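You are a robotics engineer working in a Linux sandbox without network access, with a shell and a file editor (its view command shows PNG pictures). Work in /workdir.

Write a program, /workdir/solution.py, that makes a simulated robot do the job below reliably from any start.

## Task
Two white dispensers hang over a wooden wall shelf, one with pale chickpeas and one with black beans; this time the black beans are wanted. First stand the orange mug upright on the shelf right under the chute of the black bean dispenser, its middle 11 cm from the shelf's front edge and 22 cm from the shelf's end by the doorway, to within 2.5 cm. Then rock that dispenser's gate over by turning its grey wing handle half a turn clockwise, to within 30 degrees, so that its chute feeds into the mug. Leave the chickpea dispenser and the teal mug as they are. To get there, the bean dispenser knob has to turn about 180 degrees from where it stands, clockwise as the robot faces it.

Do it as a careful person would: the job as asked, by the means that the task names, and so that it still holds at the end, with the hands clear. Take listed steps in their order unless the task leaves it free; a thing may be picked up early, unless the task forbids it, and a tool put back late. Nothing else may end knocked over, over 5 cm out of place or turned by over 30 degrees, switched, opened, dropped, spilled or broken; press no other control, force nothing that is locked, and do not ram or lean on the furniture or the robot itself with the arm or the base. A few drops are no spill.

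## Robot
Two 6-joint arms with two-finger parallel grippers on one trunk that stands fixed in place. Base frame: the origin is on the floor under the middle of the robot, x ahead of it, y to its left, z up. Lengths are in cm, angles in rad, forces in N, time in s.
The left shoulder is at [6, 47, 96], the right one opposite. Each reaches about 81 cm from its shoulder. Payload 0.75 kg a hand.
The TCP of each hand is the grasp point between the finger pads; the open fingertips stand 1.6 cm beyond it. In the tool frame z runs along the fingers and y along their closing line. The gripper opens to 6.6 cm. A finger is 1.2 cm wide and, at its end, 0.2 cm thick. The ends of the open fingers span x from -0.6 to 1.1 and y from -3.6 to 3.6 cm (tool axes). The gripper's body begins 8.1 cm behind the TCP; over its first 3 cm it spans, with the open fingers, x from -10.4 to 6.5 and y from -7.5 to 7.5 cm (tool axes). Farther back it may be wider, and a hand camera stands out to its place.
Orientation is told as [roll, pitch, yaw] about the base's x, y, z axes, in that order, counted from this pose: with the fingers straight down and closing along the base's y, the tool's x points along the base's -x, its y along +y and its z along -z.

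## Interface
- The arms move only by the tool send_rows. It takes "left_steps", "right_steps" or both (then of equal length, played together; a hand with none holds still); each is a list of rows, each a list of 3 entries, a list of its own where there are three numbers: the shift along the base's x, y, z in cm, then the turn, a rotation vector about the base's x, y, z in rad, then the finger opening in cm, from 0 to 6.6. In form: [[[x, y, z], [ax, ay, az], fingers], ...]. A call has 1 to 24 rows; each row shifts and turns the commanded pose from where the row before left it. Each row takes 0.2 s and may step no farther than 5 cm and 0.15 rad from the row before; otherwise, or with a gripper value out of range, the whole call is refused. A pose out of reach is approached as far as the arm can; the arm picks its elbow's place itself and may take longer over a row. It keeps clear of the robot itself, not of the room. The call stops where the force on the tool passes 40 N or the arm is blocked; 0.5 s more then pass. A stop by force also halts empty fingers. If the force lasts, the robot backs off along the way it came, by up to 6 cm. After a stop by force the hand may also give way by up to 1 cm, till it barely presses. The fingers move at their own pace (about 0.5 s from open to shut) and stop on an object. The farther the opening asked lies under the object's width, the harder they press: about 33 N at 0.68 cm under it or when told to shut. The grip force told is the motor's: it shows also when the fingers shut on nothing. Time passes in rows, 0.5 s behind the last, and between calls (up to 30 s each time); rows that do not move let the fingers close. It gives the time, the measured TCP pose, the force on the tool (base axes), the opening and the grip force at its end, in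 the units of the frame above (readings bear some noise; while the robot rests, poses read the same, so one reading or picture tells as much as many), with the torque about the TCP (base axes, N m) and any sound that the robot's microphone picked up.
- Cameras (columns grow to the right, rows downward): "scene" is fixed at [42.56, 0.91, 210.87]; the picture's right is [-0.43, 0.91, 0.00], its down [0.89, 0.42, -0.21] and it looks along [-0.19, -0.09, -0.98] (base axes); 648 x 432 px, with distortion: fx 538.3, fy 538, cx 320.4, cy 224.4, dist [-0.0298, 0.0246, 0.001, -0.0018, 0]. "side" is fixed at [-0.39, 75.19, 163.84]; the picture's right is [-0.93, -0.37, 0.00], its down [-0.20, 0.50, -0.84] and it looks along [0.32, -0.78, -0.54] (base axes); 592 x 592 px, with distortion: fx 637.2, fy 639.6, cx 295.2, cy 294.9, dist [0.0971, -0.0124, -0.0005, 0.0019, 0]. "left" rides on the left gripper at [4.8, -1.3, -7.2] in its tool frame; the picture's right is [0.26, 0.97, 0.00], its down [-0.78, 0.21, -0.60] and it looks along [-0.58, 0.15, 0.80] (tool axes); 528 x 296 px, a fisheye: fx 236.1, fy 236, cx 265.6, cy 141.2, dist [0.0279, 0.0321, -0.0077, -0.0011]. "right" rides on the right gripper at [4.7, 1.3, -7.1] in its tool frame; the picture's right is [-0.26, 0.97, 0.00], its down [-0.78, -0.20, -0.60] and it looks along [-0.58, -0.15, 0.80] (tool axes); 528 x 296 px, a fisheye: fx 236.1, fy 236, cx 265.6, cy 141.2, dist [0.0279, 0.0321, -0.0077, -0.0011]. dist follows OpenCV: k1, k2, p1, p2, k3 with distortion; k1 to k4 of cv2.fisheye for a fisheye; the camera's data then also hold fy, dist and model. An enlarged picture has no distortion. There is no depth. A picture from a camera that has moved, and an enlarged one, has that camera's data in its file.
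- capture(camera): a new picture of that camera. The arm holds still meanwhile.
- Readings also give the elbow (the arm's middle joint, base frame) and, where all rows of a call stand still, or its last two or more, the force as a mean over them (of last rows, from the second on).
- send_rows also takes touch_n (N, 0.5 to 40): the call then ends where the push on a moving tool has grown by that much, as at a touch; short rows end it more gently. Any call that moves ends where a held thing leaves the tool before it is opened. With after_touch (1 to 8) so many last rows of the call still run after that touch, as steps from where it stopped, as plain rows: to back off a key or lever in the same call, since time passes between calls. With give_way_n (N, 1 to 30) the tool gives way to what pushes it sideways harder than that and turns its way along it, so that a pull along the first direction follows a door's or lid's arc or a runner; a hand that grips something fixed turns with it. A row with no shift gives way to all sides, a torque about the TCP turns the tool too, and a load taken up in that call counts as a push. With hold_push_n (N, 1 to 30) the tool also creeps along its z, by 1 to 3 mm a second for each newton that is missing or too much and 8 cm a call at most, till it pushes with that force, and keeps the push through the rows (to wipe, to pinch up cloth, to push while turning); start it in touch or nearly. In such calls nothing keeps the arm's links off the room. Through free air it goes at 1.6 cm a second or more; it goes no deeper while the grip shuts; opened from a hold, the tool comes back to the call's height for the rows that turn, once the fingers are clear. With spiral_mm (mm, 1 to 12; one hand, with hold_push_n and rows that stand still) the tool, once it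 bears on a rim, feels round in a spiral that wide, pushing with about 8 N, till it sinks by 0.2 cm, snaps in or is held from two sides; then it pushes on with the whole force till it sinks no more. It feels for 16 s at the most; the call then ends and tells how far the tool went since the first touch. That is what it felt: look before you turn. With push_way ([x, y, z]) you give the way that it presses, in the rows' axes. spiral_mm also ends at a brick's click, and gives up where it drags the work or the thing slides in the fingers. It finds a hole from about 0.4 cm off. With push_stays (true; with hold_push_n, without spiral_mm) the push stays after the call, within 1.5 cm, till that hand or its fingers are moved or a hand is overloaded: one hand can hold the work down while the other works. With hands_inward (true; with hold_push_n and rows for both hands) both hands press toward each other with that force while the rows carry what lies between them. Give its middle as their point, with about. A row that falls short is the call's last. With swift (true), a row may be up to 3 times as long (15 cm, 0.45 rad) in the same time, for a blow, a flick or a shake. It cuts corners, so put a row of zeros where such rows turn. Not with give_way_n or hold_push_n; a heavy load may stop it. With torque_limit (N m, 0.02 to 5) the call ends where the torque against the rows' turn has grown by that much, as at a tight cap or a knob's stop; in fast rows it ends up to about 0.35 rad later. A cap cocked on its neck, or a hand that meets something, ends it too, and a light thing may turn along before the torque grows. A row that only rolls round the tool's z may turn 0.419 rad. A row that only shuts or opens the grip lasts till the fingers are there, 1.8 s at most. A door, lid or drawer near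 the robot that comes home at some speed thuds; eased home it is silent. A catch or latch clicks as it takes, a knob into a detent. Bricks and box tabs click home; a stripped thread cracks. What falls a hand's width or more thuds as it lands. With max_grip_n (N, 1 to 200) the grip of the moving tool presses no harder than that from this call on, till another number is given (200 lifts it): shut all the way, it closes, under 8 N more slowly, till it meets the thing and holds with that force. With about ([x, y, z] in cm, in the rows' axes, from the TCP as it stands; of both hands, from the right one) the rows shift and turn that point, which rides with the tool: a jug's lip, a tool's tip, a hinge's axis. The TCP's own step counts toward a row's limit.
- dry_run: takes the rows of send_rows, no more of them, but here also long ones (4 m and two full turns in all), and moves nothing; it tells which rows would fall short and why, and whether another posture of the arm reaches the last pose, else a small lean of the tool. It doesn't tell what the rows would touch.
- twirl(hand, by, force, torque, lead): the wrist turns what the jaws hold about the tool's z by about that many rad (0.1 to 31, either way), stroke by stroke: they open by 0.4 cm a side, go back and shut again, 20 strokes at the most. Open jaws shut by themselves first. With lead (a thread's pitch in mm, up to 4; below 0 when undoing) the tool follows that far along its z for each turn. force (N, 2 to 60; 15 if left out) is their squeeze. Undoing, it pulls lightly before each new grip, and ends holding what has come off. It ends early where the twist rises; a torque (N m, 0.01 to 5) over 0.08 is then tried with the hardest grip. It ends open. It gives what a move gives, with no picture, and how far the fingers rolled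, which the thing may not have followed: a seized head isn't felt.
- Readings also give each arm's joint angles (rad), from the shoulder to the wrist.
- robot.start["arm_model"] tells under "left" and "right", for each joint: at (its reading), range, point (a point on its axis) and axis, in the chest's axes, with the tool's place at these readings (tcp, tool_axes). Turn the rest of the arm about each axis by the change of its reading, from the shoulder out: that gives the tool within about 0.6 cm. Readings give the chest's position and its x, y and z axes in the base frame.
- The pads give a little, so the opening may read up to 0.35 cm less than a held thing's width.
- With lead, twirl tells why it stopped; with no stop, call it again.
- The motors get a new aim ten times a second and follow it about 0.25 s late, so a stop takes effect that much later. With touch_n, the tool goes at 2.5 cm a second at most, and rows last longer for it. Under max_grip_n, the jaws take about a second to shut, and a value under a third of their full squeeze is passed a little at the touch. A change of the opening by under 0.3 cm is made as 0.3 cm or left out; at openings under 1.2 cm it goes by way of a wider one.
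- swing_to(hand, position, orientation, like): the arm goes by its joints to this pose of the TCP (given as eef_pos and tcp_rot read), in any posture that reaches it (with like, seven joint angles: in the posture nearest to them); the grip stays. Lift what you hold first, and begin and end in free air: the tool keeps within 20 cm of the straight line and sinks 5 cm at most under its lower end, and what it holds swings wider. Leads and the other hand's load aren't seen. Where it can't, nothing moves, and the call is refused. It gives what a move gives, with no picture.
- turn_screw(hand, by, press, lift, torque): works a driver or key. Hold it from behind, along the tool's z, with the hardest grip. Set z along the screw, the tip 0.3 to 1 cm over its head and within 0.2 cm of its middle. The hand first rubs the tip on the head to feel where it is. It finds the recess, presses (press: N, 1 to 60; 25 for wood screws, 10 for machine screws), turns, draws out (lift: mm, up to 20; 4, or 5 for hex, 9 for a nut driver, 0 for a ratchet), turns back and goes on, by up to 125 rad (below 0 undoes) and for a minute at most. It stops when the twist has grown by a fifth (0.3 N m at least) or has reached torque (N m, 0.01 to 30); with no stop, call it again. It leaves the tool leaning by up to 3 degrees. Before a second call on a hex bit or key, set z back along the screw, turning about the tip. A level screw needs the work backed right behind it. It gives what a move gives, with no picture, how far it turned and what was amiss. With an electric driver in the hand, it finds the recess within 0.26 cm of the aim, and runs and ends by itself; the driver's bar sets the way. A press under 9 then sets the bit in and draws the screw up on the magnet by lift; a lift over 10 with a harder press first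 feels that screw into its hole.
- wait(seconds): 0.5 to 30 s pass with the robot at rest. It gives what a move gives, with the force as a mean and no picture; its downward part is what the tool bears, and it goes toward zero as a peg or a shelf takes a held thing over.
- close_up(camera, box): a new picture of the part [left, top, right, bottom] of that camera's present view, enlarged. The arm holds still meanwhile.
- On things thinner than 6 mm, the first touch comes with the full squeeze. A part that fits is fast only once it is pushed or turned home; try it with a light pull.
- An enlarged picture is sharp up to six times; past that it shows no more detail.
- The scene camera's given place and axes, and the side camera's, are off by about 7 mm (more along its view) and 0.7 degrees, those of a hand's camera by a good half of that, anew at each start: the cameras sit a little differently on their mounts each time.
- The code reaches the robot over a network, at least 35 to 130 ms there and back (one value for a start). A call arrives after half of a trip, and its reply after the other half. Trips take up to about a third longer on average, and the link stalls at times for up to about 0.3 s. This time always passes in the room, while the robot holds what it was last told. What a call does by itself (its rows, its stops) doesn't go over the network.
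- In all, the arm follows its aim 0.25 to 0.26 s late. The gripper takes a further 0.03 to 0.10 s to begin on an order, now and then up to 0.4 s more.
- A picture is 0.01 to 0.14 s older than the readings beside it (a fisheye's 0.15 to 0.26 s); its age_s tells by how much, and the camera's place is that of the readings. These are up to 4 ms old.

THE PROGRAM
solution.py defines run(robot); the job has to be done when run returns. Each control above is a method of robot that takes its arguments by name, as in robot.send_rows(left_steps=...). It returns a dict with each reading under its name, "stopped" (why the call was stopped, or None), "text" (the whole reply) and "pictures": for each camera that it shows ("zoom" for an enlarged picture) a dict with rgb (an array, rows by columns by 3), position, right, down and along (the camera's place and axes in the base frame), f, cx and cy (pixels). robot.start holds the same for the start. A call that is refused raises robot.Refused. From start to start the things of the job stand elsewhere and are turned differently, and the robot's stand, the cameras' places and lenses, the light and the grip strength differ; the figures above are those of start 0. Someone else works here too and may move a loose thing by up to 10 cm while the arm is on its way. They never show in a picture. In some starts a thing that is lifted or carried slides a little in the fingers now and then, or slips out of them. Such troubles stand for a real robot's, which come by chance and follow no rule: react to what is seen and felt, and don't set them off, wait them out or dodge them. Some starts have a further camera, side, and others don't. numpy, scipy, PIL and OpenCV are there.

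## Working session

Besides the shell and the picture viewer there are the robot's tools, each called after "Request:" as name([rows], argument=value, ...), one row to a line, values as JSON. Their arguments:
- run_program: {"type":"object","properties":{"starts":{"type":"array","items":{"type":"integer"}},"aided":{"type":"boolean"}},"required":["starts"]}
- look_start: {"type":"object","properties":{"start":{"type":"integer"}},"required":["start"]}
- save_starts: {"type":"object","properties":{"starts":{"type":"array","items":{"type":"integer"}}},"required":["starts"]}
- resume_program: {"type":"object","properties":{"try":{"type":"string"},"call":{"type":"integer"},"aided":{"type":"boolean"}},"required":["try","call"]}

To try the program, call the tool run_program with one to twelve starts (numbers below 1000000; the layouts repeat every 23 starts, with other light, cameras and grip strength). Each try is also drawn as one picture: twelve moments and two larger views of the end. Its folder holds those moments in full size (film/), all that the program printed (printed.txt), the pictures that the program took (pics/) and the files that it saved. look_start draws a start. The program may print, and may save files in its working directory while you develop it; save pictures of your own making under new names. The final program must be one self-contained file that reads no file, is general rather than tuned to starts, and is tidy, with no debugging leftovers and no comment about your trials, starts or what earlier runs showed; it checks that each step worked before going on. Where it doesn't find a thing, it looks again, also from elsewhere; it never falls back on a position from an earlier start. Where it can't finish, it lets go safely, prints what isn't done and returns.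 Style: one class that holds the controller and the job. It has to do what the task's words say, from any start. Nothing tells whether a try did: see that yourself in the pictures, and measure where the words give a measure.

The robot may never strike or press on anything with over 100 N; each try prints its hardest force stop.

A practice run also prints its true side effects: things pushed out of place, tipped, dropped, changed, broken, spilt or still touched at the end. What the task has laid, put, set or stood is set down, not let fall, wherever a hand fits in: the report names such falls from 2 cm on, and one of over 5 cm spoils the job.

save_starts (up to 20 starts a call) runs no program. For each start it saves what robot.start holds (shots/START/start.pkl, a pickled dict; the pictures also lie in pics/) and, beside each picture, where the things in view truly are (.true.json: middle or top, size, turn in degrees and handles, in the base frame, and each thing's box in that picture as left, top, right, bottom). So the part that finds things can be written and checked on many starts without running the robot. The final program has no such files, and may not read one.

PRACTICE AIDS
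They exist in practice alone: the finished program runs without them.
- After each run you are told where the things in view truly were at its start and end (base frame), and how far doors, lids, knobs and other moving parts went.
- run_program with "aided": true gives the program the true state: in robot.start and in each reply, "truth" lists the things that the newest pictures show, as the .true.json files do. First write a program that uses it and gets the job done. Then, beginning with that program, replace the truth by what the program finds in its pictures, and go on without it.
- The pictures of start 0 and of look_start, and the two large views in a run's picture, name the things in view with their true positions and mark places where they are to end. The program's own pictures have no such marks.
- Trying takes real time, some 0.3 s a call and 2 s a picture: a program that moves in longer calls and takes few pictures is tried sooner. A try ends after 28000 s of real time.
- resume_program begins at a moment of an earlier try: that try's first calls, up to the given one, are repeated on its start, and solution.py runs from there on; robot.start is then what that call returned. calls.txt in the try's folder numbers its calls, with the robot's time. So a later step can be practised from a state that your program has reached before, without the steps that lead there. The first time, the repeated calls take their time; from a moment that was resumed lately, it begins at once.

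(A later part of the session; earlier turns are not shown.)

```bash
cd /workdir; cat > summ.py <<'E'
import json,glob,pickle,os
for s in range(40):
    th={}
    for f in glob.glob(f'shots/{s}/pics/*.true.json'):
        for t in json.load(open(f))['things']: th.setdefault(t['name'],t)
    st=pickle.load(open(f'shots/{s}/start.pkl','rb'))
    print(s,list(st['pictures']), 'L',st['left_eef_pos'],'chest',st['chest position'])
    for n in ['orange beaker','teal beaker','dispenser shelf','bean dispenser knob','chickpea dispenser knob']:
        t=th.get(n)
        if t: print('    ',n,{k:v for k,v in t.items() if k not in('name','box','moves','shut_open','tilt')})
    print('     others',[n for n in th if n not in ['orange beaker','teal beaker','dispenser shelf','bean dispenser knob','chickpea dispenser knob']])
E
python3 summ.py; python3 -c "import numpy,scipy,cv2,PIL;print(numpy.__version__,scipy.__version__,cv2.__version__,PIL.__version__)"; python3 -c "import matplotlib"; python3 -c "import torch"; python3 -c "import sklearn"
```

```text
0 ['scene', 'right', 'left', 'side'] L [30.04, 46.97, 115.81] chest [-0.01, -0.0, 96.01]
     orange beaker {'centre': [41.6, -2.2, 100.3], 'size': [12.7, 8.8, 8.5], 'yaw': 90.0, 'foot_top_z': [96.0, 104.5], 'handles': [[41.6, 3.4, 100.8]]}
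     teal beaker {'centre': [49.6, 23.4, 100.3], 'size': [12.7, 8.8, 8.5], 'yaw': -70.0, 'foot_top_z': [96.0, 104.5], 'handles': [[51.6, 18.1, 100.8]]}
     dispenser shelf {'top': [47.4, -1.0, 96.0], 'size': [68.0, 16.2], 'yaw': 90.0}
     bean dispenser knob {'centre': [43.2, -15.0, 116.5], 'handles': [[42.2, -15.0, 116.5]], 'axis': [1.0, 0.0, 0.0], 'pivot': [44.4, -15.0, 116.5], 'now': 0.0}
     chickpea dispenser knob {'centre': [43.2, 15.0, 116.5], 'handles': [[42.2, 15.0, 116.5]], 'axis': [1.0, 0.0, 0.0], 'pivot': [44.4, 15.0, 116.5], 'now': 0.0}
     others ['open bag of peanuts']
1 ['scene', 'right', 'left', 'side'] L [30.04, 46.97, 115.8] chest [0.01, 0.01, 95.98]
     orange beaker {'centre': [48.7, 6.5, 100.3], 'size': [12.7, 8.8, 8.5], 'yaw': 90.0, 'foot_top_z': [96.0, 104.5], 'handles': [[48.7, 12.1, 100.8]]}
     teal beaker {'centre': [54.6, 22.8, 100.3], 'size': [12.7, 8.8, 8.5], 'yaw': -70.0, 'foot_top_z': [96.0, 104.5], 'handles': [[56.6, 17.5, 100.8]]}
     dispenser shelf {'top': [52.4, 4.0, 96.0], 'size': [68.0, 16.2], 'yaw': 90.0}
     bean dispenser knob {'centre': [48.2, -10.0, 116.5], 'handles': [[47.2, -10.0, 116.5]], 'axis': [1.0, 0.0, 0.0], 'pivot': [49.4, -10.0, 116.5], 'now': 0.0}
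     chickpea dispenser knob {'centre': [48.2, 20.0, 116.5], 'handles': [[47.2, 20.0, 116.5]], 'axis': [1.0, 0.0, 0.0], 'pivot': [49.4, 20.0, 116.5], 'now': 0.0}
     others ['open bag of peanuts']
2 ['scene', 'right', 'left', 'side'] L [30.04, 46.99, 115.82] chest [-0.0, 0.01, 96.0]
     orange beaker {'centre': [46.5, 25.9, 100.3], 'size': [12.7, 8.8, 8.5], 'yaw': 90.0, 'foot_top_z': [96.0, 104.5], 'handles': [[46.5, 31.5, 100.8]]}
     teal beaker {'centre': [49.6, 46.2, 100.3], 'size': [12.7, 8.8, 8.5], 'yaw': -70.0, 'foot_top_z': [96.0, 104.5], 'handles': [[51.6, 40.9, 100.8]]}
     dispenser shelf {'top': [47.4, 19.0, 96.0], 'size': [68.0, 16.2], 'yaw': 90.0}
     bean dispenser knob {'centre': [43.2, 5.0, 116.5], 'handles': [[42.2, 5.0, 116.5]], 'axis': [1.0, 0.0, 0.0], 'pivot': [44.4, 5.0, 116.5], 'now': 0.0}
     chickpea dispenser knob {'centre': [43.2, 35.0, 116.5], 'handles': [[42.2, 35.0, 116.5]], 'axis': [1.0, 0.0, 0.0], 'pivot': [44.4, 35.0, 116.5], 'now': 0.0}
     others []
3 ['scene', 'right', 'left', 'side'] L [30.01, 47.03, 115.8] chest [-0.01, 0.02, 96.01]
     orange beaker {'centre': [52.4, -1.1, 100.3], 'size': [12.7, 8.8, 8.5], 'yaw': 90.0, 'foot_top_z': [96.0, 104.5], 'handles': [[52.4, 4.5, 100.8]]}
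     teal beaker {'centre': [58.4, 18.3, 100.3], 'size': [12.7, 8.8, 8.5], 'yaw': -70.0, 'foot_top_z': [96.0, 104.5], 'handles': [[60.4, 13.0, 100.8]]}
     dispenser shelf {'top': [52.4, 4.0, 96.0], 'size': [68.0, 16.2], 'yaw': 90.0}
     bean dispenser knob {'centre': [48.2, -10.0, 116.5], 'handles': [[47.2, -10.0, 116.5]], 'axis': [1.0, 0.0, 0.0], 'pivot': [49.4, -10.0, 116.5], 'now': 0.0}
     chickpea dispenser knob {'centre': [48.2, 20.0, 116.5], 'handles': [[47.2, 20.0, 116.5]], 'axis': [1.0, 0.0, 0.0], 'pivot': [49.4, 20.0, 116.5], 'now': 0.0}
     others ['open bag of peanuts']
4 ['scene', 'right', 'left', 'side'] L [30.05, 47.01, 115.82] chest [-0.0, -0.0, 95.99]
     orange beaker {'centre': [48.6, 14.2, 100.3], 'size': [12.7, 8.8, 8.5], 'yaw': 90.0, 'foot_top_z': [96.0, 104.5], 'handles': [[48.6, 19.8, 100.8]]}
     teal beaker {'centre': [54.6, 34.1, 100.3], 'size': [12.7, 8.8, 8.5], 'yaw': -70.0, 'foot_top_z': [96.0, 104.5], 'handles': [[56.6, 28.8, 100.8]]}
     dispenser shelf {'top': [52.4, 9.0, 96.0], 'size': [68.0, 16.2], 'yaw': 90.0}
     bean dispenser knob {'centre': [48.2, -5.0, 116.5], 'handles': [[47.2, -5.0, 116.5]], 'axis': [1.0, 0.0, 0.0], 'pivot': [49.4, -5.0, 116.5], 'now': 0.0}
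     chickpea dispenser knob {'centre': [48.2, 25.0, 116.5], 'handles': [[47.2, 25.0, 116.5]], 'axis': [1.0, 0.0, 0.0], 'pivot': [49.4, 25.0, 116.5], 'now': 0.0}
     others []
5 ['scene', 'right', 'left', 'side'] L [30.02, 47.02, 115.78] chest [-0.01, 0.0, 95.99]
     orange beaker {'centre': [48.0, 24.0, 100.3], 'size': [12.7, 8.8, 8.5], 'yaw': 90.0, 'foot_top_z': [96.0, 104.5], 'handles': [[48.0, 29.6, 100.8]]}
     teal beaker {'centre': [49.6, 41.3, 100.3], 'size': [12.7, 8.8, 8.5], 'yaw': -70.0, 'foot_top_z': [96.0, 104.5], 'handles': [[51.6, 36.0, 100.8]]}
     dispenser shelf {'top': [47.4, 19.0, 96.0], 'size': [68.0, 16.2], 'yaw': 90.0}
     bean dispenser knob {'centre': [43.2, 5.0, 116.5], 'handles': [[42.2, 5.0, 116.5]], 'axis': [1.0, 0.0, 0.0], 'pivot': [44.4, 5.0, 116.5], 'now': 0.0}
     chickpea dispenser knob {'centre': [43.2, 35.0, 116.5], 'handles': [[42.2, 35.0, 116.5]], 'axis': [1.0, 0.0, 0.0], 'pivot': [44.4, 35.0, 116.5], 'now': 0.0}
     others []
6 ['scene', 'right', 'left', 'side'] L [30.05, 46.97, 115.82] chest [0.01, -0.0, 95.99]
     orange beaker {'centre': [53.0, 20.3, 100.3], 'size': [12.7, 8.8, 8.5], 'yaw': 90.0, 'foot_top_z': [96.0, 104.5], 'handles': [[53.0, 25.9, 100.8]]}
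     teal beaker {'centre': [54.6, 39.7, 100.3], 'size': [12.7, 8.8, 8.5], 'yaw': -70.0, 'foot_top_z': [96.0, 104.5], 'handles': [[56.6, 34.4, 100.8]]}
     dispenser shelf {'top': [52.4, 14.0, 96.0], 'size': [68.0, 16.2], 'yaw': 90.0}
     bean dispenser knob {'centre': [48.2, 0.0, 116.5], 'handles': [[47.2, 0.0, 116.5]], 'axis': [1.0, 0.0, 0.0], 'pivot': [49.4, 0.0, 116.5], 'now': 0.0}
     chickpea dispenser knob {'centre': [48.2, 30.0, 116.5], 'handles': [[47.2, 30.0, 116.5]], 'axis': [1.0, 0.0, 0.0], 'pivot': [49.4, 30.0, 116.5], 'now': 0.0}
     others []
7 ['scene', 'right', 'left', 'side'] L [30.05, 47.01, 115.81] chest [0.02, -0.01, 96.0]
     orange beaker {'centre': [55.0, 2.0, 100.3], 'size': [12.7, 8.8, 8.5], 'yaw': 90.0, 'foot_top_z': [96.0, 104.5], 'handles': [[55.0, 7.6, 100.8]]}
     teal beaker {'centre': [54.6, 19.7, 100.3], 'size': [12.7, 8.8, 8.5], 'yaw': -70.0, 'foot_top_z': [96.0, 104.5], 'handles': [[56.6, 14.4, 100.8]]}
     dispenser shelf {'top': [52.4, -1.0, 96.0], 'size': [68.0, 16.2], 'yaw': 90.0}
     bean dispenser knob {'centre': [48.2, -15.0, 116.5], 'handles': [[47.2, -15.0, 116.5]], 'axis': [1.0, 0.0, 0.0], 'pivot': [49.4, -15.0, 116.5], 'now': 0.0}
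     chickpea dispenser knob {'centre': [48.2, 15.0, 116.5], 'handles': [[47.2, 15.0, 116.5]], 'axis': [1.0, 0.0, 0.0], 'pivot': [49.4, 15.0, 116.5], 'now': 0.0}
     others ['open bag of peanuts']
8 ['scene', 'right', 'left', 'side'] L [29.98, 46.98, 115.76] chest [0.01, 0.0, 95.99]
     orange beaker {'centre': [42.0, 3.2, 100.3], 'size': [12.7, 8.8, 8.5], 'yaw': 90.0, 'foot_top_z': [96.0, 104.5], 'handles': [[42.0, 8.8, 100.8]]}
     teal beaker {'centre': [49.6, 21.4, 100.3], 'size': [12.7, 8.8, 8.5], 'yaw': -70.0, 'foot_top_z': [96.0, 104.5], 'handles': [[51.6, 16.1, 100.8]]}
     dispenser shelf {'top': [47.4, -1.0, 96.0], 'size': [68.0, 16.2], 'yaw': 90.0}
     bean dispenser knob {'centre': [43.2, -15.0, 116.5], 'handles': [[42.2, -15.0, 116.5]], 'axis': [1.0, 0.0, 0.0], 'pivot': [44.4, -15.0, 116.5], 'now': 0.0}
     chickpea dispenser knob {'centre': [43.2, 15.0, 116.5], 'handles': [[42.2, 15.0, 116.5]], 'axis': [1.0, 0.0, 0.0], 'pivot': [44.4, 15.0, 116.5], 'now': 0.0}
     others ['open bag of peanuts']
9 ['scene', 'right', 'left', 'side'] L [30.03, 47.01, 115.81] chest [-0.01, -0.01, 96.0]
     orange beaker {'centre': [42.3, 12.3, 100.3], 'size': [12.7, 8.8, 8.5], 'yaw': 90.0, 'foot_top_z': [96.0, 104.5], 'handles': [[42.3, 17.9, 100.8]]}
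     teal beaker {'centre': [49.6, 37.1, 100.3], 'size': [12.7, 8.8, 8.5], 'yaw': -70.0, 'foot_top_z': [96.0, 104.5], 'handles': [[51.6, 31.8, 100.8]]}
     dispenser shelf {'top': [47.4, 9.0, 96.0], 'size': [68.0, 16.2], 'yaw': 90.0}
     bean dispenser knob {'centre': [43.2, -5.0, 116.5], 'handles': [[42.2, -5.0, 116.5]], 'axis': [1.0, 0.0, 0.0], 'pivot': [44.4, -5.0, 116.5], 'now': 0.0}
     chickpea dispenser knob {'centre': [43.2, 25.0, 116.5], 'handles': [[42.2, 25.0, 116.5]], 'axis': [1.0, 0.0, 0.0], 'pivot': [44.4, 25.0, 116.5], 'now': 0.0}
     others []
10 ['scene', 'right', 'left', 'side'] L [30.04, 46.98, 115.83] chest [0.01, -0.01, 96.0]
     orange beaker {'centre': [57.9, 3.3, 100.3], 'size': [12.7, 8.8, 8.5], 'yaw': 90.0, 'foot_top_z': [96.0, 104.5], 'handles': [[57.9, 8.9, 100.8]]}
     teal beaker {'centre': [51.5, 23.3, 100.3], 'size': [12.7, 8.8, 8.5], 'yaw': -70.0, 'foot_top_z': [96.0, 104.5], 'handles': [[53.5, 18.0, 100.8]]}
     dispenser shelf {'top': [52.4, 9.0, 96.0], 'size': [68.0, 16.2], 'yaw': 90.0}
     bean dispenser knob {'centre': [48.2, -5.0, 116.5], 'handles': [[47.2, -5.0, 116.5]], 'axis': [1.0, 0.0, 0.0], 'pivot': [49.4, -5.0, 116.5], 'now': 0.0}
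     chickpea dispenser knob {'centre': [48.2, 25.0, 116.5], 'handles': [[47.2, 25.0, 116.5]], 'axis': [1.0, 0.0, 0.0], 'pivot': [49.4, 25.0, 116.5], 'now': 0.0}
     others []
11 ['scene', 'right', 'left', 'side'] L [30.04, 47.04, 115.83] chest [-0.01, -0.0, 96.0]
     orange beaker {'centre': [57.2, -1.2, 100.3], 'size': [12.7, 8.8, 8.5], 'yaw': 45.0, 'foot_top_z': [96.0, 104.5], 'handles': [[61.2, 2.8, 100.8]]}
     dispenser shelf {'top': [68.2, 1.1, 96.0], 'size': [68.0, 16.2], 'yaw': 45.0}
     bean dispenser knob {'centre': [55.3, -5.8, 116.5], 'handles': [[54.6, -5.1, 116.5]], 'axis': [0.71, -0.71, 0.0], 'pivot': [56.1, -6.6, 116.5], 'now': 0.0}
     others []
12 ['scene', 'right', 'left', 'side'] L [30.04, 47.02, 115.82] chest [0.01, -0.0, 96.0]
     orange beaker {'centre': [68.6, -54.7, 100.3], 'size': [12.7, 8.8, 8.5], 'yaw': 45.0, 'foot_top_z': [96.0, 104.5], 'handles': [[72.6, -50.7, 100.8]]}
     dispenser shelf {'top': [68.2, -48.4, 96.0], 'size': [68.0, 16.2], 'yaw': 45.0}
     bean dispenser knob {'centre': [55.3, -55.3, 116.5], 'handles': [[54.6, -54.6, 116.5]], 'axis': [0.71, -0.71, 0.0], 'pivot': [56.1, -56.1, 116.5], 'now': 0.0}
     others []
13 ['scene', 'right', 'left', 'side'] L [30.03, 46.98, 115.85] chest [-0.0, -0.0, 96.02]
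     orange beaker {'centre': [49.1, 8.3, 100.3], 'size': [12.7, 8.8, 8.5], 'yaw': 90.0, 'foot_top_z': [96.0, 104.5], 'handles': [[49.1, 13.9, 100.8]]}
     teal beaker {'centre': [54.6, 30.6, 100.3], 'size': [12.7, 8.8, 8.5], 'yaw': -70.0, 'foot_top_z': [96.0, 104.5], 'handles': [[56.6, 25.3, 100.8]]}
     dispenser shelf {'top': [52.4, 4.0, 96.0], 'size': [68.0, 16.2], 'yaw': 90.0}
     bean dispenser knob {'centre': [48.2, -10.0, 116.5], 'handles': [[47.2, -10.0, 116.5]], 'axis': [1.0, 0.0, 0.0], 'pivot': [49.4, -10.0, 116.5], 'now': 0.0}
     chickpea dispenser knob {'centre': [48.2, 20.0, 116.5], 'handles': [[47.2, 20.0, 116.5]], 'axis': [1.0, 0.0, 0.0], 'pivot': [49.4, 20.0, 116.5], 'now': 0.0}
     others ['open bag of peanuts']
14 ['scene', 'right', 'left', 'side'] L [30.01, 46.97, 115.84] chest [-0.01, 0.01, 96.01]
     orange beaker {'centre': [50.1, 15.1, 100.3], 'size': [12.7, 8.8, 8.5], 'yaw': 90.0, 'foot_top_z': [96.0, 104.5], 'handles': [[50.1, 20.7, 100.8]]}
     teal beaker {'centre': [49.6, 32.6, 100.3], 'size': [12.7, 8.8, 8.5], 'yaw': -70.0, 'foot_top_z': [96.0, 104.5], 'handles': [[51.6, 27.3, 100.8]]}
     dispenser shelf {'top': [47.4, 9.0, 96.0], 'size': [68.0, 16.2], 'yaw': 90.0}
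     bean dispenser knob {'centre': [43.2, -5.0, 116.5], 'handles': [[42.2, -5.0, 116.5]], 'axis': [1.0, 0.0, 0.0], 'pivot': [44.4, -5.0, 116.5], 'now': 0.0}
     chickpea dispenser knob {'centre': [43.2, 25.0, 116.5], 'handles': [[42.2, 25.0, 116.5]], 'axis': [1.0, 0.0, 0.0], 'pivot': [44.4, 25.0, 116.5], 'now': 0.0}
     others []
15 ['scene', 'right', 'left', 'side'] L [30.03, 47.02, 115.82] chest [-0.01, 0.02, 96.0]
     orange beaker {'centre': [63.3, -2.6, 100.3], 'size': [12.7, 8.8, 8.5], 'yaw': 45.0, 'foot_top_z': [96.0, 104.5], 'handles': [[67.3, 1.4, 100.8]]}
     bean dispenser knob {'centre': [55.3, -5.8, 116.5], 'handles': [[54.6, -5.1, 116.5]], 'axis': [0.71, -0.71, 0.0], 'pivot': [56.1, -6.6, 116.5], 'now': 0.0}
     others []
16 ['scene', 'right', 'left', 'side'] L [30.05, 46.98, 115.84] chest [-0.02, 0.01, 95.99]
     orange beaker {'centre': [51.2, -13.0, 100.3], 'size': [12.7, 8.8, 8.5], 'yaw': 90.0, 'foot_top_z': [96.0, 104.5], 'handles': [[51.2, -7.4, 100.8]]}
     dispenser shelf {'top': [57.4, 4.0, 96.0], 'size': [68.0, 16.2], 'yaw': 90.0}
     bean dispenser knob {'centre': [53.2, -10.0, 116.5], 'handles': [[52.2, -10.0, 116.5]], 'axis': [1.0, 0.0, 0.0], 'pivot': [54.4, -10.0, 116.5], 'now': 0.0}
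     chickpea dispenser knob {'centre': [53.2, 20.0, 116.5], 'handles': [[52.2, 20.0, 116.5]], 'axis': [1.0, 0.0, 0.0], 'pivot': [54.4, 20.0, 116.5], 'now': 0.0}
     others ['open bag of peanuts']
17 ['scene', 'right', 'left', 'side'] L [30.03, 46.98, 115.8] chest [-0.01, -0.01, 95.99]
     orange beaker {'centre': [49.6, 3.6, 100.3], 'size': [12.7, 8.8, 8.5], 'yaw': 90.0, 'foot_top_z': [96.0, 104.5], 'handles': [[49.6, 9.2, 100.8]]}
     teal beaker {'centre': [54.6, 25.1, 100.3], 'size': [12.7, 8.8, 8.5], 'yaw': -70.0, 'foot_top_z': [96.0, 104.5], 'handles': [[56.6, 19.8, 100.8]]}
     dispenser shelf {'top': [52.4, 4.0, 96.0], 'size': [68.0, 16.2], 'yaw': 90.0}
     bean dispenser knob {'centre': [48.2, -10.0, 116.5], 'handles': [[47.2, -10.0, 116.5]], 'axis': [1.0, 0.0, 0.0], 'pivot': [49.4, -10.0, 116.5], 'now': 0.0}
     chickpea dispenser knob {'centre': [48.2, 20.0, 116.5], 'handles': [[47.2, 20.0, 116.5]], 'axis': [1.0, 0.0, 0.0], 'pivot': [49.4, 20.0, 116.5], 'now': 0.0}
     others ['open bag of peanuts']
18 ['scene', 'right', 'left', 'side'] L [30.01, 47.02, 115.82] chest [-0.01, -0.0, 95.99]
     orange beaker {'centre': [52.5, 4.4, 100.3], 'size': [12.7, 8.8, 8.5], 'yaw': 90.0, 'foot_top_z': [96.0, 104.5], 'handles': [[52.5, 10.0, 100.8]]}
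     teal beaker {'centre': [49.6, 23.8, 100.3], 'size': [12.7, 8.8, 8.5], 'yaw': -70.0, 'foot_top_z': [96.0, 104.5], 'handles': [[51.6, 18.5, 100.8]]}
     dispenser shelf {'top': [47.4, -1.0, 96.0], 'size': [68.0, 16.2], 'yaw': 90.0}
     bean dispenser knob {'centre': [43.2, -15.0, 116.5], 'handles': [[42.2, -15.0, 116.5]], 'axis': [1.0, 0.0, 0.0], 'pivot': [44.4, -15.0, 116.5], 'now': 0.0}
     chickpea dispenser knob {'centre': [43.2, 15.0, 116.5], 'handles': [[42.2, 15.0, 116.5]], 'axis': [1.0, 0.0, 0.0], 'pivot': [44.4, 15.0, 116.5], 'now': 0.0}
     others ['open bag of peanuts']
19 ['scene', 'right', 'left', 'side'] L [30.02, 46.97, 115.85] chest [0.0, -0.01, 96.01]
     orange beaker {'centre': [52.5, 5.1, 100.3], 'size': [12.7, 8.8, 8.5], 'yaw': 90.0, 'foot_top_z': [96.0, 104.5], 'handles': [[52.5, 10.7, 100.8]]}
     teal beaker {'centre': [54.6, 25.5, 100.3], 'size': [12.7, 8.8, 8.5], 'yaw': -70.0, 'foot_top_z': [96.0, 104.5], 'handles': [[56.6, 20.2, 100.8]]}
< truncated lines 129-138 >
...er knob {'centre': [48.2, 20.0, 116.5], 'handles': [[47.2, 20.0, 116.5]], 'axis': [1.0, 0.0, 0.0], 'pivot': [49.4, 20.0, 116.5], 'now': 0.0}
     others ['open bag of peanuts']
21 ['scene', 'right', 'left', 'side'] L [30.02, 47.0, 115.85] chest [0.0, -0.0, 96.0]
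     orange beaker {'centre': [51.7, 7.5, 100.3], 'size': [12.7, 8.8, 8.5], 'yaw': 90.0, 'foot_top_z': [96.0, 104.5], 'handles': [[51.7, 13.1, 100.8]]}
     teal beaker {'centre': [54.6, 34.0, 100.3], 'size': [12.7, 8.8, 8.5], 'yaw': -70.0, 'foot_top_z': [96.0, 104.5], 'handles': [[56.6, 28.7, 100.8]]}
     dispenser shelf {'top': [52.4, 4.0, 96.0], 'size': [68.0, 16.2], 'yaw': 90.0}
     bean dispenser knob {'centre': [48.2, -10.0, 116.5], 'handles': [[47.2, -10.0, 116.5]], 'axis': [1.0, 0.0, 0.0], 'pivot': [49.4, -10.0, 116.5], 'now': 0.0}
     chickpea dispenser knob {'centre': [48.2, 20.0, 116.5], 'handles': [[47.2, 20.0, 116.5]], 'axis': [1.0, 0.0, 0.0], 'pivot': [49.4, 20.0, 116.5], 'now': 0.0}
     others ['open bag of peanuts']
22 ['scene', 'right', 'left', 'side'] L [30.0, 46.96, 115.81] chest [0.01, -0.02, 96.03]
     orange beaker {'centre': [48.7, 11.2, 100.3], 'size': [12.7, 8.8, 8.5], 'yaw': 90.0, 'foot_top_z': [96.0, 104.5], 'handles': [[48.7, 16.8, 100.8]]}
     teal beaker {'centre': [54.6, 35.6, 100.3], 'size': [12.7, 8.8, 8.5], 'yaw': -70.0, 'foot_top_z': [96.0, 104.5], 'handles': [[56.6, 30.3, 100.8]]}
     dispenser shelf {'top': [52.4, 9.0, 96.0], 'size': [68.0, 16.2], 'yaw': 90.0}
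     bean dispenser knob {'centre': [48.2, -5.0, 116.5], 'handles': [[47.2, -5.0, 116.5]], 'axis': [1.0, 0.0, 0.0], 'pivot': [49.4, -5.0, 116.5], 'now': 0.0}
     chickpea dispenser knob {'centre': [48.2, 25.0, 116.5], 'handles': [[47.2, 25.0, 116.5]], 'axis': [1.0, 0.0, 0.0], 'pivot': [49.4, 25.0, 116.5], 'now': 0.0}
     others []
23 ['scene', 'right', 'left', 'side'] L [30.04, 46.98, 115.81] chest [0.01, 0.01, 96.0]
     orange beaker {'centre': [41.6, -2.2, 100.3], 'size': [12.7, 8.8, 8.5], 'yaw': 90.0, 'foot_top_z': [96.0, 104.5], 'handles': [[41.6, 3.4, 100.8]]}
     teal beaker {'centre': [49.6, 23.4, 100.3], 'size': [12.7, 8.8, 8.5], 'yaw': -70.0, 'foot_top_z': [96.0, 104.5], 'handles': [[51.6, 18.1, 100.8]]}
     dispenser shelf {'top': [47.4, -1.0, 96.0], 'size': [68.0, 16.2], 'yaw': 90.0}
     bean dispenser knob {'centre': [43.2, -15.0, 116.5], 'handles': [[42.2, -15.0, 116.5]], 'axis': [1.0, 0.0, 0.0], 'pivot': [44.4, -15.0, 116.5], 'now': 0.0}
     chickpea dispenser knob {'centre': [43.2, 15.0, 116.5], 'handles': [[42.2, 15.0, 116.5]], 'axis': [1.0, 0.0, 0.0], 'pivot': [44.4, 15.0, 116.5], 'now': 0.0}
     others ['open bag of peanuts']
24 ['scene', 'right', 'left', 'side'] L [30.02, 46.98, 115.8] chest [-0.01, -0.0, 96.01]
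     orange beaker {'centre': [48.7, 6.5, 100.3], 'size': [12.7, 8.8, 8.5], 'yaw': 90.0, 'foot_top_z': [96.0, 104.5], 'handles': [[48.7, 12.1, 100.8]]}
     teal beaker {'centre': [54.6, 22.8, 100.3], 'size': [12.7, 8.8, 8.5], 'yaw': -70.0, 'foot_top_z': [96.0, 104.5], 'handles': [[56.6, 17.5, 100.8]]}
     dispenser shelf {'top': [52.4, 4.0, 96.0], 'size': [68.0, 16.2], 'yaw': 90.0}
     bean dispenser knob {'centre': [48.2, -10.0, 116.5], 'handles': [[47.2, -10.0, 116.5]], 'axis': [1.0, 0.0, 0.0], 'pivot': [49.4, -10.0, 116.5], 'now': 0.0}
     chickpea dispenser knob {'centre': [48.2, 20.0, 116.5], 'handles': [[47.2, 20.0, 116.5]], 'axis': [1.0, 0.0, 0.0], 'pivot': [49.4, 20.0, 116.5], 'now': 0.0}
     others ['open bag of peanuts']
25 ['scene', 'right', 'left', 'side'] L [30.03, 46.95, 115.83] chest [0.01, -0.02, 96.0]
     orange beaker {'centre': [46.5, 25.9, 100.3], 'size': [12.7, 8.8, 8.5], 'yaw': 90.0, 'foot_top_z': [96.0, 104.5], 'handles': [[46.5, 31.5, 100.8]]}
     teal beaker {'centre': [49.6, 46.2, 100.3], 'size': [12.7, 8.8, 8.5], 'yaw': -70.0, 'foot_top_z': [96.0, 104.5], 'handles': [[51.6, 40.9, 100.8]]}
     dispenser shelf {'top': [47.4, 19.0, 96.0], 'size': [68.0, 16.2], 'yaw': 90.0}
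     bean dispenser knob {'centre': [43.2, 5.0, 116.5], 'handles': [[42.2, 5.0, 116.5]], 'axis': [1.0, 0.0, 0.0], 'pivot': [44.4, 5.0, 116.5], 'now': 0.0}
     chickpea dispenser knob {'centre': [43.2, 35.0, 116.5], 'handles': [[42.2, 35.0, 116.5]], 'axis': [1.0, 0.0, 0.0], 'pivot': [44.4, 35.0, 116.5], 'now': 0.0}
     others []
26 ['scene', 'right', 'left', 'side'] L [30.05, 47.04, 115.79] chest [0.0, 0.0, 96.01]
     orange beaker {'centre': [52.4, -1.1, 100.3], 'size': [12.7, 8.8, 8.5], 'yaw': 90.0, 'foot_top_z': [96.0, 104.5], 'handles': [[52.4, 4.5, 100.8]]}
     teal beaker {'centre': [58.4, 18.3, 100.3], 'size': [12.7, 8.8, 8.5], 'yaw': -70.0, 'foot_top_z': [96.0, 104.5], 'handles': [[60.4, 13.0, 100.8]]}
     dispenser shelf {'top': [52.4, 4.0, 96.0], 'size': [68.0, 16.2], 'yaw': 90.0}
     bean dispenser knob {'centre': [48.2, -10.0, 116.5], 'handles': [[47.2, -10.0, 116.5]], 'axis': [1.0, 0.0, 0.0], 'pivot': [49.4, -10.0, 116.5], 'now': 0.0}
     chickpea dispenser knob {'centre': [48.2, 20.0, 116.5], 'handles': [[47.2, 20.0, 116.5]], 'axis': [1.0, 0.0, 0.0], 'pivot': [49.4, 20.0, 116.5], 'now': 0.0}
     others ['open bag of peanuts']
27 ['scene', 'right', 'left', 'side'] L [30.03, 47.0, 115.79] chest [0.01, -0.0, 95.99]
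     orange beaker {'centre': [48.6, 14.2, 100.3], 'size': [12.7, 8.8, 8.5], 'yaw': 90.0, 'foot_top_z': [96.0, 104.5], 'handles': [[48.6, 19.8, 100.8]]}
     teal beaker {'centre': [54.6, 34.1, 100.3], 'size': [12.7, 8.8, 8.5], 'yaw': -70.0, 'foot_top_z': [96.0, 104.5], 'handles': [[56.6, 28.8, 100.8]]}
     dispenser shelf {'top': [52.4, 9.0, 96.0], 'size': [68.0, 16.2], 'yaw': 90.0}
     bean dispenser knob {'centre': [48.2, -5.0, 116.5], 'handles': [[47.2, -5.0, 116.5]], 'axis': [1.0, 0.0, 0.0], 'pivot': [49.4, -5.0, 116.5], 'now': 0.0}
     chickpea dispenser knob {'centre': [48.2, 25.0, 116.5], 'handles': [[47.2, 25.0, 116.5]], 'axis': [1.0, 0.0, 0.0], 'pivot': [49.4, 25.0, 116.5], 'now': 0.0}
     others []
28 ['scene', 'right', 'left', 'side'] L [30.03, 47.04, 115.79] chest [-0.01, 0.02, 96.01]
     orange beaker {'centre': [48.0, 24.0, 100.3], 'size': [12.7, 8.8, 8.5], 'yaw': 90.0, 'foot_top_z': [96.0, 104.5], 'handles': [[48.0, 29.6, 100.8]]}
     teal beaker {'centre': [49.6, 41.3, 100.3], 'size': [12.7, 8.8, 8.5], 'yaw': -70.0, 'foot_top_z': [96.0, 104.5], 'handles': [[51.6, 36.0, 100.8]]}
     dispenser shelf {'top': [47.4, 19.0, 96.0], 'size': [68.0, 16.2], 'yaw': 90.0}
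     bean dispenser knob {'centre': [43.2, 5.0, 116.5], 'handles': [[42.2, 5.0, 116.5]], 'axis': [1.0, 0.0, 0.0], 'pivot': [44.4, 5.0, 116.5], 'now': 0.0}
     chickpea dispenser knob {'centre': [43.2, 35.0, 116.5], 'handles': [[42.2, 35.0, 116.5]], 'axis': [1.0, 0.0, 0.0], 'pivot': [44.4, 35.0, 116.5], 'now': 0.0}
     others []
29 ['scene', 'right', 'left', 'side'] L [30.04, 46.96, 115.82] chest [-0.0, -0.01, 96.0]
     orange beaker {'centre': [53.0, 20.3, 100.3], 'size': [12.7, 8.8, 8.5], 'yaw': 90.0, 'foot_top_z': [96.0, 104.5], 'handles': [[53.0, 25.9, 100.8]]}
     teal beaker {'centre': [54.6, 39.7, 100.3], 'size': [12.7, 8.8, 8.5], 'yaw': -70.0, 'foot_top_z': [96.0, 104.5], 'handles': [[56.6, 34.4, 100.8]]}
     dispenser shelf {'top': [52.4, 14.0, 96.0], 'size': [68.0, 16.2], 'yaw': 90.0}
     bean dispenser knob {'centre': [48.2, 0.0, 116.5], 'handles': [[47.2, 0.0, 116.5]], 'axis': [1.0, 0.0, 0.0], 'pivot': [49.4, 0.0, 116.5], 'now': 0.0}
     chickpea dispenser knob {'centre': [48.2, 30.0, 116.5], 'handles': [[47.2, 30.0, 116.5]], 'axis': [1.0, 0.0, 0.0], 'pivot': [49.4, 30.0, 116.5], 'now': 0.0}
     others []
30 ['scene', 'right', 'left', 'side'] L [30.06, 47.02, 115.83] chest [-0.0, 0.01, 96.02]
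     orange beaker {'centre': [55.0, 2.0, 100.3], 'size': [12.7, 8.8, 8.5], 'yaw': 90.0, 'foot_top_z': [96.0, 104.5], 'handles': [[55.0, 7.6, 100.8]]}
     teal beaker {'centre': [54.6, 19.7, 100.3], 'size': [12.7, 8.8, 8.5], 'yaw': -70.0, 'foot_top_z': [96.0, 104.5], 'handles': [[56.6, 14.4, 100.8]]}
     dispenser shelf {'top': [52.4, -1.0, 96.0], 'size': [68.0, 16.2], 'yaw': 90.0}
     bean dispenser knob {'centre': [48.2, -15.0, 116.5], 'handles': [[47.2, -15.0, 116.5]], 'axis': [1.0, 0.0, 0.0], 'pivot': [49.4, -15.0, 116.5], 'now': 0.0}
     chickpea dispenser knob {'centre': [48.2, 15.0, 116.5], 'handles': [[47.2, 15.0, 116.5]], 'axis': [1.0, 0.0, 0.0], 'pivot': [49.4, 15.0, 116.5], 'now': 0.0}
     others ['open bag of peanuts']
31 ['scene', 'right', 'left', 'side'] L [30.0, 46.95, 115.78] chest [-0.01, -0.01, 96.01]
     orange beaker {'centre': [42.0, 3.2, 100.3], 'size': [12.7, 8.8, 8.5], 'yaw': 90.0, 'foot_top_z': [96.0, 104.5], 'handles': [[42.0, 8.8, 100.8]]}
     teal beaker {'centre': [49.6, 21.4, 100.3], 'size': [12.7, 8.8, 8.5], 'yaw': -70.0, 'foot_top_z': [96.0, 104.5], 'handles': [[51.6, 16.1, 100.8]]}
     dispenser shelf {'top': [47.4, -1.0, 96.0], 'size': [68.0, 16.2], 'yaw': 90.0}
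     bean dispenser knob {'centre': [43.2, -15.0, 116.5], 'handles': [[42.2, -15.0, 116.5]], 'axis': [1.0, 0.0, 0.0], 'pivot': [44.4, -15.0, 116.5], 'now': 0.0}
     chickpea dispenser knob {'centre': [43.2, 15.0, 116.5], 'handles': [[42.2, 15.0, 116.5]], 'axis': [1.0, 0.0, 0.0], 'pivot': [44.4, 15.0, 116.5], 'now': 0.0}
     others ['open bag of peanuts']
32 ['scene', 'right', 'left', 'side'] L [30.04, 47.01, 115.8] chest [0.01, -0.0, 95.97]
     orange beaker {'centre': [42.3, 12.3, 100.3], 'size': [12.7, 8.8, 8.5], 'yaw': 90.0, 'foot_top_z': [96.0, 104.5], 'handles': [[42.3, 17.9, 100.8]]}
     teal beaker {'centre': [49.6, 37.1, 100.3], 'size': [12.7, 8.8, 8.5], 'yaw': -70.0, 'foot_top_z': [96.0, 104.5], 'handles': [[51.6, 31.8, 100.8]]}
     dispenser shelf {'top': [47.4, 9.0, 96.0], 'size': [68.0, 16.2], 'yaw': 90.0}
     bean dispenser knob {'centre': [43.2, -5.0, 116.5], 'handles': [[42.2, -5.0, 116.5]], 'axis': [1.0, 0.0, 0.0], 'pivot': [44.4, -5.0, 116.5], 'now': 0.0}
     chickpea dispenser knob {'centre': [43.2, 25.0, 116.5], 'handles': [[42.2, 25.0, 116.5]], 'axis': [1.0, 0.0, 0.0], 'pivot': [44.4, 25.0, 116.5], 'now': 0.0}
     others []
33 ['scene', 'right', 'left', 'side'] L [30.05, 46.99, 115.81] chest [0.02, 0.01, 96.0]
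     orange beaker {'centre': [57.9, 3.3, 100.3], 'size': [12.7, 8.8, 8.5], 'yaw': 90.0, 'foot_top_z': [96.0, 104.5], 'handles': [[57.9, 8.9, 100.8]]}
     teal beaker {'centre': [51.5, 23.3, 100.3], 'size': [12.7, 8.8, 8.5], 'yaw': -70.0, 'foot_top_z': [96.0, 104.5], 'handles': [[53.5, 18.0, 100.8]]}
     dispenser shelf {'top': [52.4, 9.0, 96.0], 'size': [68.0, 16.2], 'yaw': 90.0}
     bean dispenser knob {'centre': [48.2, -5.0, 116.5], 'handles': [[47.2, -5.0, 116.5]], 'axis': [1.0, 0.0, 0.0], 'pivot': [49.4, -5.0, 116.5], 'now': 0.0}
     chickpea dispenser knob {'centre': [48.2, 25.0, 116.5], 'handles': [[47.2, 25.0, 116.5]], 'axis': [1.0, 0.0, 0.0], 'pivot': [49.4, 25.0, 116.5], 'now': 0.0}
     others []
34 ['scene', 'right', 'left', 'side'] L [30.04, 47.05, 115.82] chest [-0.01, 0.01, 96.0]
     orange beaker {'centre': [57.2, -1.2, 100.3], 'size': [12.7, 8.8, 8.5], 'yaw': 45.0, 'foot_top_z': [96.0, 104.5], 'handles': [[61.2, 2.8, 100.8]]}
     dispenser shelf {'top': [68.2, 1.1, 96.0], 'size': [68.0, 16.2], 'yaw': 45.0}
     bean dispenser knob {'centre': [55.3, -5.8, 116.5], 'handles': [[54.6, -5.1, 116.5]], 'axis': [0.71, -0.71, 0.0], 'pivot': [56.1, -6.6, 116.5], 'now': 0.0}
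     others []
35 ['scene', 'right', 'left', 'side'] L [30.05, 47.02, 115.82] chest [-0.0, -0.01, 96.01]
     orange beaker {'centre': [68.6, -54.7, 100.3], 'size': [12.7, 8.8, 8.5], 'yaw': 45.0, 'foot_top_z': [96.0, 104.5], 'handles': [[72.6, -50.7, 100.8]]}
     dispenser shelf {'top': [68.2, -48.4, 96.0], 'size': [68.0, 16.2], 'yaw': 45.0}
     bean dispenser knob {'centre': [55.3, -55.3, 116.5], 'handles': [[54.6, -54.6, 116.5]], 'axis': [0.71, -0.71, 0.0], 'pivot': [56.1, -56.1, 116.5], 'now': 0.0}
     others []
36 ['scene', 'right', 'left', 'side'] L [30.01, 46.99, 115.84] chest [0.02, -0.01, 96.01]
     orange beaker {'centre': [49.1, 8.3, 100.3], 'size': [12.7, 8.8, 8.5], 'yaw': 90.0, 'foot_top_z': [96.0, 104.5], 'handles': [[49.1, 13.9, 100.8]]}
     teal beaker {'centre': [54.6, 30.6, 100.3], 'size': [12.7, 8.8, 8.5], 'yaw': -70.0, 'foot_top_z': [96.0, 104.5], 'handles': [[56.6, 25.3, 100.8]]}
     dispenser shelf {'top': [52.4, 4.0, 96.0], 'size': [68.0, 16.2], 'yaw': 90.0}
     bean dispenser knob {'centre': [48.2, -10.0, 116.5], 'handles': [[47.2, -10.0, 116.5]], 'axis': [1.0, 0.0, 0.0], 'pivot': [49.4, -10.0, 116.5], 'now': 0.0}
     chickpea dispenser knob {'centre': [48.2, 20.0, 116.5], 'handles': [[47.2, 20.0, 116.5]], 'axis': [1.0, 0.0, 0.0], 'pivot': [49.4, 20.0, 116.5], 'now': 0.0}
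     others ['open bag of peanuts']
37 ['scene', 'right', 'left', 'side'] L [30.02, 46.99, 115.85] chest [0.01, 0.01, 96.0]
     orange beaker {'centre': [50.1, 15.1, 100.3], 'size': [12.7, 8.8, 8.5], 'yaw': 90.0, 'foot_top_z': [96.0, 104.5], 'handles': [[50.1, 20.7, 100.8]]}
     teal beaker {'centre': [49.6, 32.6, 100.3], 'size': [12.7, 8.8, 8.5], 'yaw': -70.0, 'foot_top_z': [96.0, 104.5], 'handles': [[51.6, 27.3, 100.8]]}
     dispenser shelf {'top': [47.4, 9.0, 96.0], 'size': [68.0, 16.2], 'yaw': 90.0}
     bean dispenser knob {'centre': [43.2, -5.0, 116.5], 'handles': [[42.2, -5.0, 116.5]], 'axis': [1.0, 0.0, 0.0], 'pivot': [44.4, -5.0, 116.5], 'now': 0.0}
     chickpea dispenser knob {'centre': [43.2, 25.0, 116.5], 'handles': [[42.2, 25.0, 116.5]], 'axis': [1.0, 0.0, 0.0], 'pivot': [44.4, 25.0, 116.5], 'now': 0.0}
     others []
38 ['scene', 'right', 'left', 'side'] L [30.02, 47.03, 115.82] chest [-0.01, -0.0, 96.0]
     orange beaker {'centre': [63.3, -2.6, 100.3], 'size': [12.7, 8.8, 8.5], 'yaw': 45.0, 'foot_top_z': [96.0, 104.5], 'handles': [[67.3, 1.4, 100.8]]}
     dispenser shelf {'top': [68.2, 1.1, 96.0], 'size': [68.0, 16.2], 'yaw': 45.0}
     bean dispenser knob {'centre': [55.3, -5.8, 116.5], 'handles': [[54.6, -5.1, 116.5]], 'axis': [0.71, -0.71, 0.0], 'pivot': [56.1, -6.6, 116.5], 'now': 0.0}
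     others []
39 ['scene', 'right', 'left', 'side'] L [30.04, 46.96, 115.83] chest [-0.01, 0.01, 96.02]
     orange beaker {'centre': [51.2, -13.0, 100.3], 'size': [12.7, 8.8, 8.5], 'yaw': 90.0, 'foot_top_z': [96.0, 104.5], 'handles': [[51.2, -7.4, 100.8]]}
     dispenser shelf {'top': [57.4, 4.0, 96.0], 'size': [68.0, 16.2], 'yaw': 90.0}
     bean dispenser knob {'centre': [53.2, -10.0, 116.5], 'handles': [[52.2, -10.0, 116.5]], 'axis': [1.0, 0.0, 0.0], 'pivot': [54.4, -10.0, 116.5], 'now': 0.0}
     chickpea dispenser knob {'centre': [53.2, 20.0, 116.5], 'handles': [[52.2, 20.0, 116.5]], 'axis': [1.0, 0.0, 0.0], 'pivot': [54.4, 20.0, 116.5], 'now': 0.0}
     others ['open bag of peanuts']
2.3.5 1.16.1 4.12.0 12.3.0Traceback (most recent call last):
  File "<string>", line 1, in <module>
    import matplotlib
ModuleNotFoundError: No module named 'matplotlib'
Traceback (most recent call last):
  File "<string>", line 1, in <module>
    import torch
ModuleNotFoundError: No module named 'torch'
Traceback (most recent call last):
  File "<string>", line 1, in <module>
    import sklearn
ModuleNotFoundError: No module named 'sklearn'
```

```bash
cd /workdir; mkdir -p v; cat > sheet.py <<'E'
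import pickle,numpy as np,cv2,sys
def sheet(cam,starts,cols,w,out):
    ims=[]
    for s in starts:
        st=pickle.load(open(f'shots/{s}/start.pkl','rb'))
        if cam not in st['pictures']: continue
        im=st['pictures'][cam]['rgb'][:,:,::-1].copy()
        h=int(w*0.7)
        sc=min(w/im.shape[1],h/im.shape[0])
        im=cv2.resize(im,None,fx=sc,fy=sc,interpolation=cv2.INTER_AREA)
        c=np.zeros((h,w,3),np.uint8);c[:im.shape[0],:im.shape[1]]=im
        cv2.putText(c,str(s),(5,20),0,0.7,(0,255,255),2)
        ims.append(c)
    while len(ims)%cols: ims.append(ims[0]*0)
    cv2.imwrite(out,np.vstack([np.hstack(ims[i:i+cols]) for i in range(0,len(ims),cols)]))
if __name__=='__main__':
    sheet('scene',range(0,20),4,480,'v/scene_a.png')
    sheet('scene',range(20,40),4,480,'v/scene_b.png')
    sheet('side',range(0,20),5,384,'v/side_a.png')
E
python3 sheet.py; python3 -c "
import pickle,numpy as np
np.set_printoptions(precision=2,suppress=True)
for s in range(40):
    st=pickle.load(open(f'shots/{s}/start.pkl','rb'))
    p=st['pictures']['scene'];q=st['pictures'].get('side')
    print(s,p['position'],p['along'],p['f'],p['rgb'].shape[:2],'|',(q['position'],q['f'],q['rgb'].shape[:2]) if q else None, st['pictures']['left']['rgb'].shape[:2],st['pictures']['left']['f'])
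" | sed 's/array//g'
```

```text
0 [ 42.56   0.91 210.87] [-0.19 -0.09 -0.98] 538.3 (432, 648) | (([ -0.39,  75.19, 163.84]), 637.2, (592, 592)) (296, 528) 236.1
1 [  3.78  11.81 204.09] [ 0.35 -0.12 -0.93] 517.9 (432, 648) | (([ 25.12, -58.1 , 188.96]), 705.4, (592, 592)) (296, 528) 236.1
2 [ 23.79  15.28 217.6 ] [ 0.03  0.03 -1.  ] 472.2 (432, 648) | (([-105.29,   75.46,  201.02]), 775.4, (592, 592)) (296, 528) 236.1
3 [  2.58   8.4  204.  ] [ 0.32  0.04 -0.95] 573.0 (432, 648) | (([-20.1 , -45.76, 175.95]), 632.9, (592, 592)) (296, 528) 236.1
4 [ 43.82  36.33 204.67] [-0.1  -0.26 -0.96] 442.9 (432, 648) | (([-16.23, -61.91, 219.1 ]), 775.4, (592, 592)) (296, 528) 236.1
5 [ 22.28  27.45 215.09] [ 0.05 -0.2  -0.98] 573.0 (432, 648) | (([  2.42, -62.73, 188.19]), 640.6, (592, 592)) (296, 528) 236.1
6 [ 14.97  -2.19 214.08] [ 0.18  0.09 -0.98] 573.0 (432, 648) | (([-20.19,  64.38, 167.11]), 600.7, (592, 592)) (296, 528) 236.1
7 [ 44.14  -4.61 210.94] [-0.15  0.03 -0.99] 466.0 (432, 648) | (([-31.85, -51.39, 214.38]), 775.4, (592, 592)) (296, 528) 236.1
8 [ 31.6   31.54 206.06] [-0.06 -0.29 -0.95] 489.8 (432, 648) | (([-11.98, -51.75, 182.98]), 735.1, (592, 592)) (296, 528) 236.1
9 [ -4.72   9.44 205.14] [ 0.38 -0.08 -0.92] 523.9 (432, 648) | (([-16.11, -66.53, 218.75]), 775.4, (592, 592)) (296, 528) 236.1
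10 [  2.18   4.08 205.68] [ 0.34 -0.04 -0.94] 501.5 (432, 648) | (([-41.99, 108.47, 221.22]), 775.4, (592, 592)) (296, 528) 236.1
11 [  3.86  19.24 218.01] [ 0.39 -0.12 -0.91] 573.0 (432, 648) | (([ -2.21, -54.09, 195.87]), 632.6, (592, 592)) (296, 528) 236.1
12 [ 69.93  10.53 222.4 ] [-0.25 -0.18 -0.95] 494.4 (432, 648) | (([ 62.06,  97.78, 207.62]), 714.0, (592, 592)) (296, 528) 236.1
13 [ 37.08  31.86 204.92] [-0.07 -0.25 -0.97] 484.5 (432, 648) | (([ -5.36,  66.92, 166.9 ]), 630.7, (592, 592)) (296, 528) 236.1
14 [ 22.76 -18.16 210.31] [ 0.11  0.25 -0.96] 573.0 (432, 648) | (([-15.55,  48.42, 184.45]), 775.4, (592, 592)) (296, 528) 236.1
15 [ 30.45   7.44 224.53] [ 0.14 -0.03 -0.99] 573.0 (432, 648) | (([-18.59,  79.34, 168.92]), 764.4, (592, 592)) (296, 528) 236.1
16 [ 43.83  31.57 205.61] [-0.08 -0.24 -0.97] 493.1 (432, 648) | (([-20.73, -73.99, 202.51]), 775.4, (592, 592)) (296, 528) 236.1
17 [ 44.25  -3.73 209.93] [-0.12 -0.03 -0.99] 534.2 (432, 648) | (([ 24.83,  77.9 , 165.95]), 555.6, (592, 592)) (296, 528) 236.1
18 [ 42.3  -14.43 209.46] [-0.06  0.08 -1.  ] 526.7 (432, 648) | (([-13.53, -45.46, 185.71]), 639.9, (592, 592)) (296, 528) 236.1
19 [ 43.15  -5.53 209.9 ] [-0.02  0.07 -1.  ] 510.1 (432, 648) | (([-14.3 ,  57.27, 170.3 ]), 578.2, (592, 592)) (296, 528) 236.1
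20 [ 37.39 -16.77 208.98] [-0.08  0.12 -0.99] 461.2 (432, 648) | (([ 17.64,  56.24, 189.1 ]), 593.2, (592, 592)) (296, 528) 236.1
21 [ -0.74  -1.5  203.01] [ 0.37  0.01 -0.93] 490.3 (432, 648) | (([  6.03,  79.63, 212.88]), 775.4, (592, 592)) (296, 528) 236.1
22 [ 31.7  -28.09 207.81] [-0.01  0.29 -0.96] 573.0 (432, 648) | (([ -6.4 ,  60.11, 177.11]), 649.7, (592, 592)) (296, 528) 236.1
23 [ 22.64  27.81 207.06] [ 0.   -0.27 -0.96] 504.8 (432, 648) | (([ 29.13, -77.51, 169.65]), 685.7, (592, 592)) (296, 528) 236.1
24 [ 25.87  -5.5  209.84] [ 0.16  0.01 -0.99] 436.8 (432, 648) | (([ 45.89, -58.99, 188.17]), 594.7, (592, 592)) (296, 528) 236.1
25 [ 38.95   1.12 218.28] [-0.04  0.14 -0.99] 534.4 (432, 648) | (([ 23.65,  66.06, 195.77]), 518.5, (592, 592)) (296, 528) 236.1
26 [ 34.82 -25.24 207.07] [-0.04  0.2  -0.98] 559.2 (432, 648) | (([ 15.59,  54.96, 189.26]), 775.4, (592, 592)) (296, 528) 236.1
27 [ 30.5   36.55 204.86] [-0.03 -0.26 -0.96] 474.7 (432, 648) | (([  0.28, -53.98, 186.84]), 684.7, (592, 592)) (296, 528) 236.1
28 [ -3.88  23.77 209.87] [ 0.37 -0.09 -0.92] 573.0 (432, 648) | (([-64.79,  58.9 , 195.52]), 775.4, (592, 592)) (296, 528) 236.1
29 [ -0.97  -8.75 208.75] [ 0.38  0.09 -0.92] 534.0 (432, 648) | (([ -8.2 ,  63.48, 179.12]), 642.6, (592, 592)) (296, 528) 236.1
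30 [ 46.31 -13.27 209.89] [-0.05  0.1  -0.99] 479.2 (432, 648) | (([ -6.37, -56.61, 179.2 ]), 761.6, (592, 592)) (296, 528) 236.1
31 [ 25.89 -11.29 210.77] [ 0.04 -0.   -1.  ] 542.3 (432, 648) | (([ 18.07, -73.94, 222.25]), 775.4, (592, 592)) (296, 528) 236.1
32 [ -4.76   3.08 205.59] [ 0.36 -0.03 -0.93] 513.1 (432, 648) | (([-27.8 , -94.7 , 183.87]), 775.4, (592, 592)) (296, 528) 236.1
33 [ 50.7   31.47 205.58] [-0.12 -0.25 -0.96] 462.7 (432, 648) | (([ -6.97,  52.88, 182.59]), 649.5, (592, 592)) (296, 528) 236.1
34 [ 48.39 -14.64 221.99] [ 0.04  0.09 -0.99] 507.7 (432, 648) | (([ 46.47,  75.33, 199.02]), 680.6, (592, 592)) (296, 528) 236.1
35 [ 30.71   6.35 227.09] [ 0.24 -0.38 -0.89] 573.0 (432, 648) | (([-23.24, -19.93, 209.69]), 420.8, (592, 592)) (296, 528) 236.1
36 [ 34.87  31.38 205.11] [-0.06 -0.25 -0.97] 476.3 (432, 648) | (([ -2.5 , -40.41, 191.88]), 775.4, (592, 592)) (296, 528) 236.1
37 [ -3.41   4.29 205.99] [ 0.35 -0.04 -0.94] 512.9 (432, 648) | (([ -0.81, -69.85, 172.79]), 684.0, (592, 592)) (296, 528) 236.1
38 [ 49.66   9.08 224.43] [ 0.04 -0.07 -1.  ] 573.0 (432, 648) | (([ 37.98, 107.28, 217.21]), 775.4, (592, 592)) (296, 528) 236.1
39 [ 34.98 -15.05 209.81] [ 0.09  0.19 -0.98] 573.0 (432, 648) | (([ 30.68, -69.21, 179.25]), 704.0, (592, 592)) (296, 528) 236.1
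```

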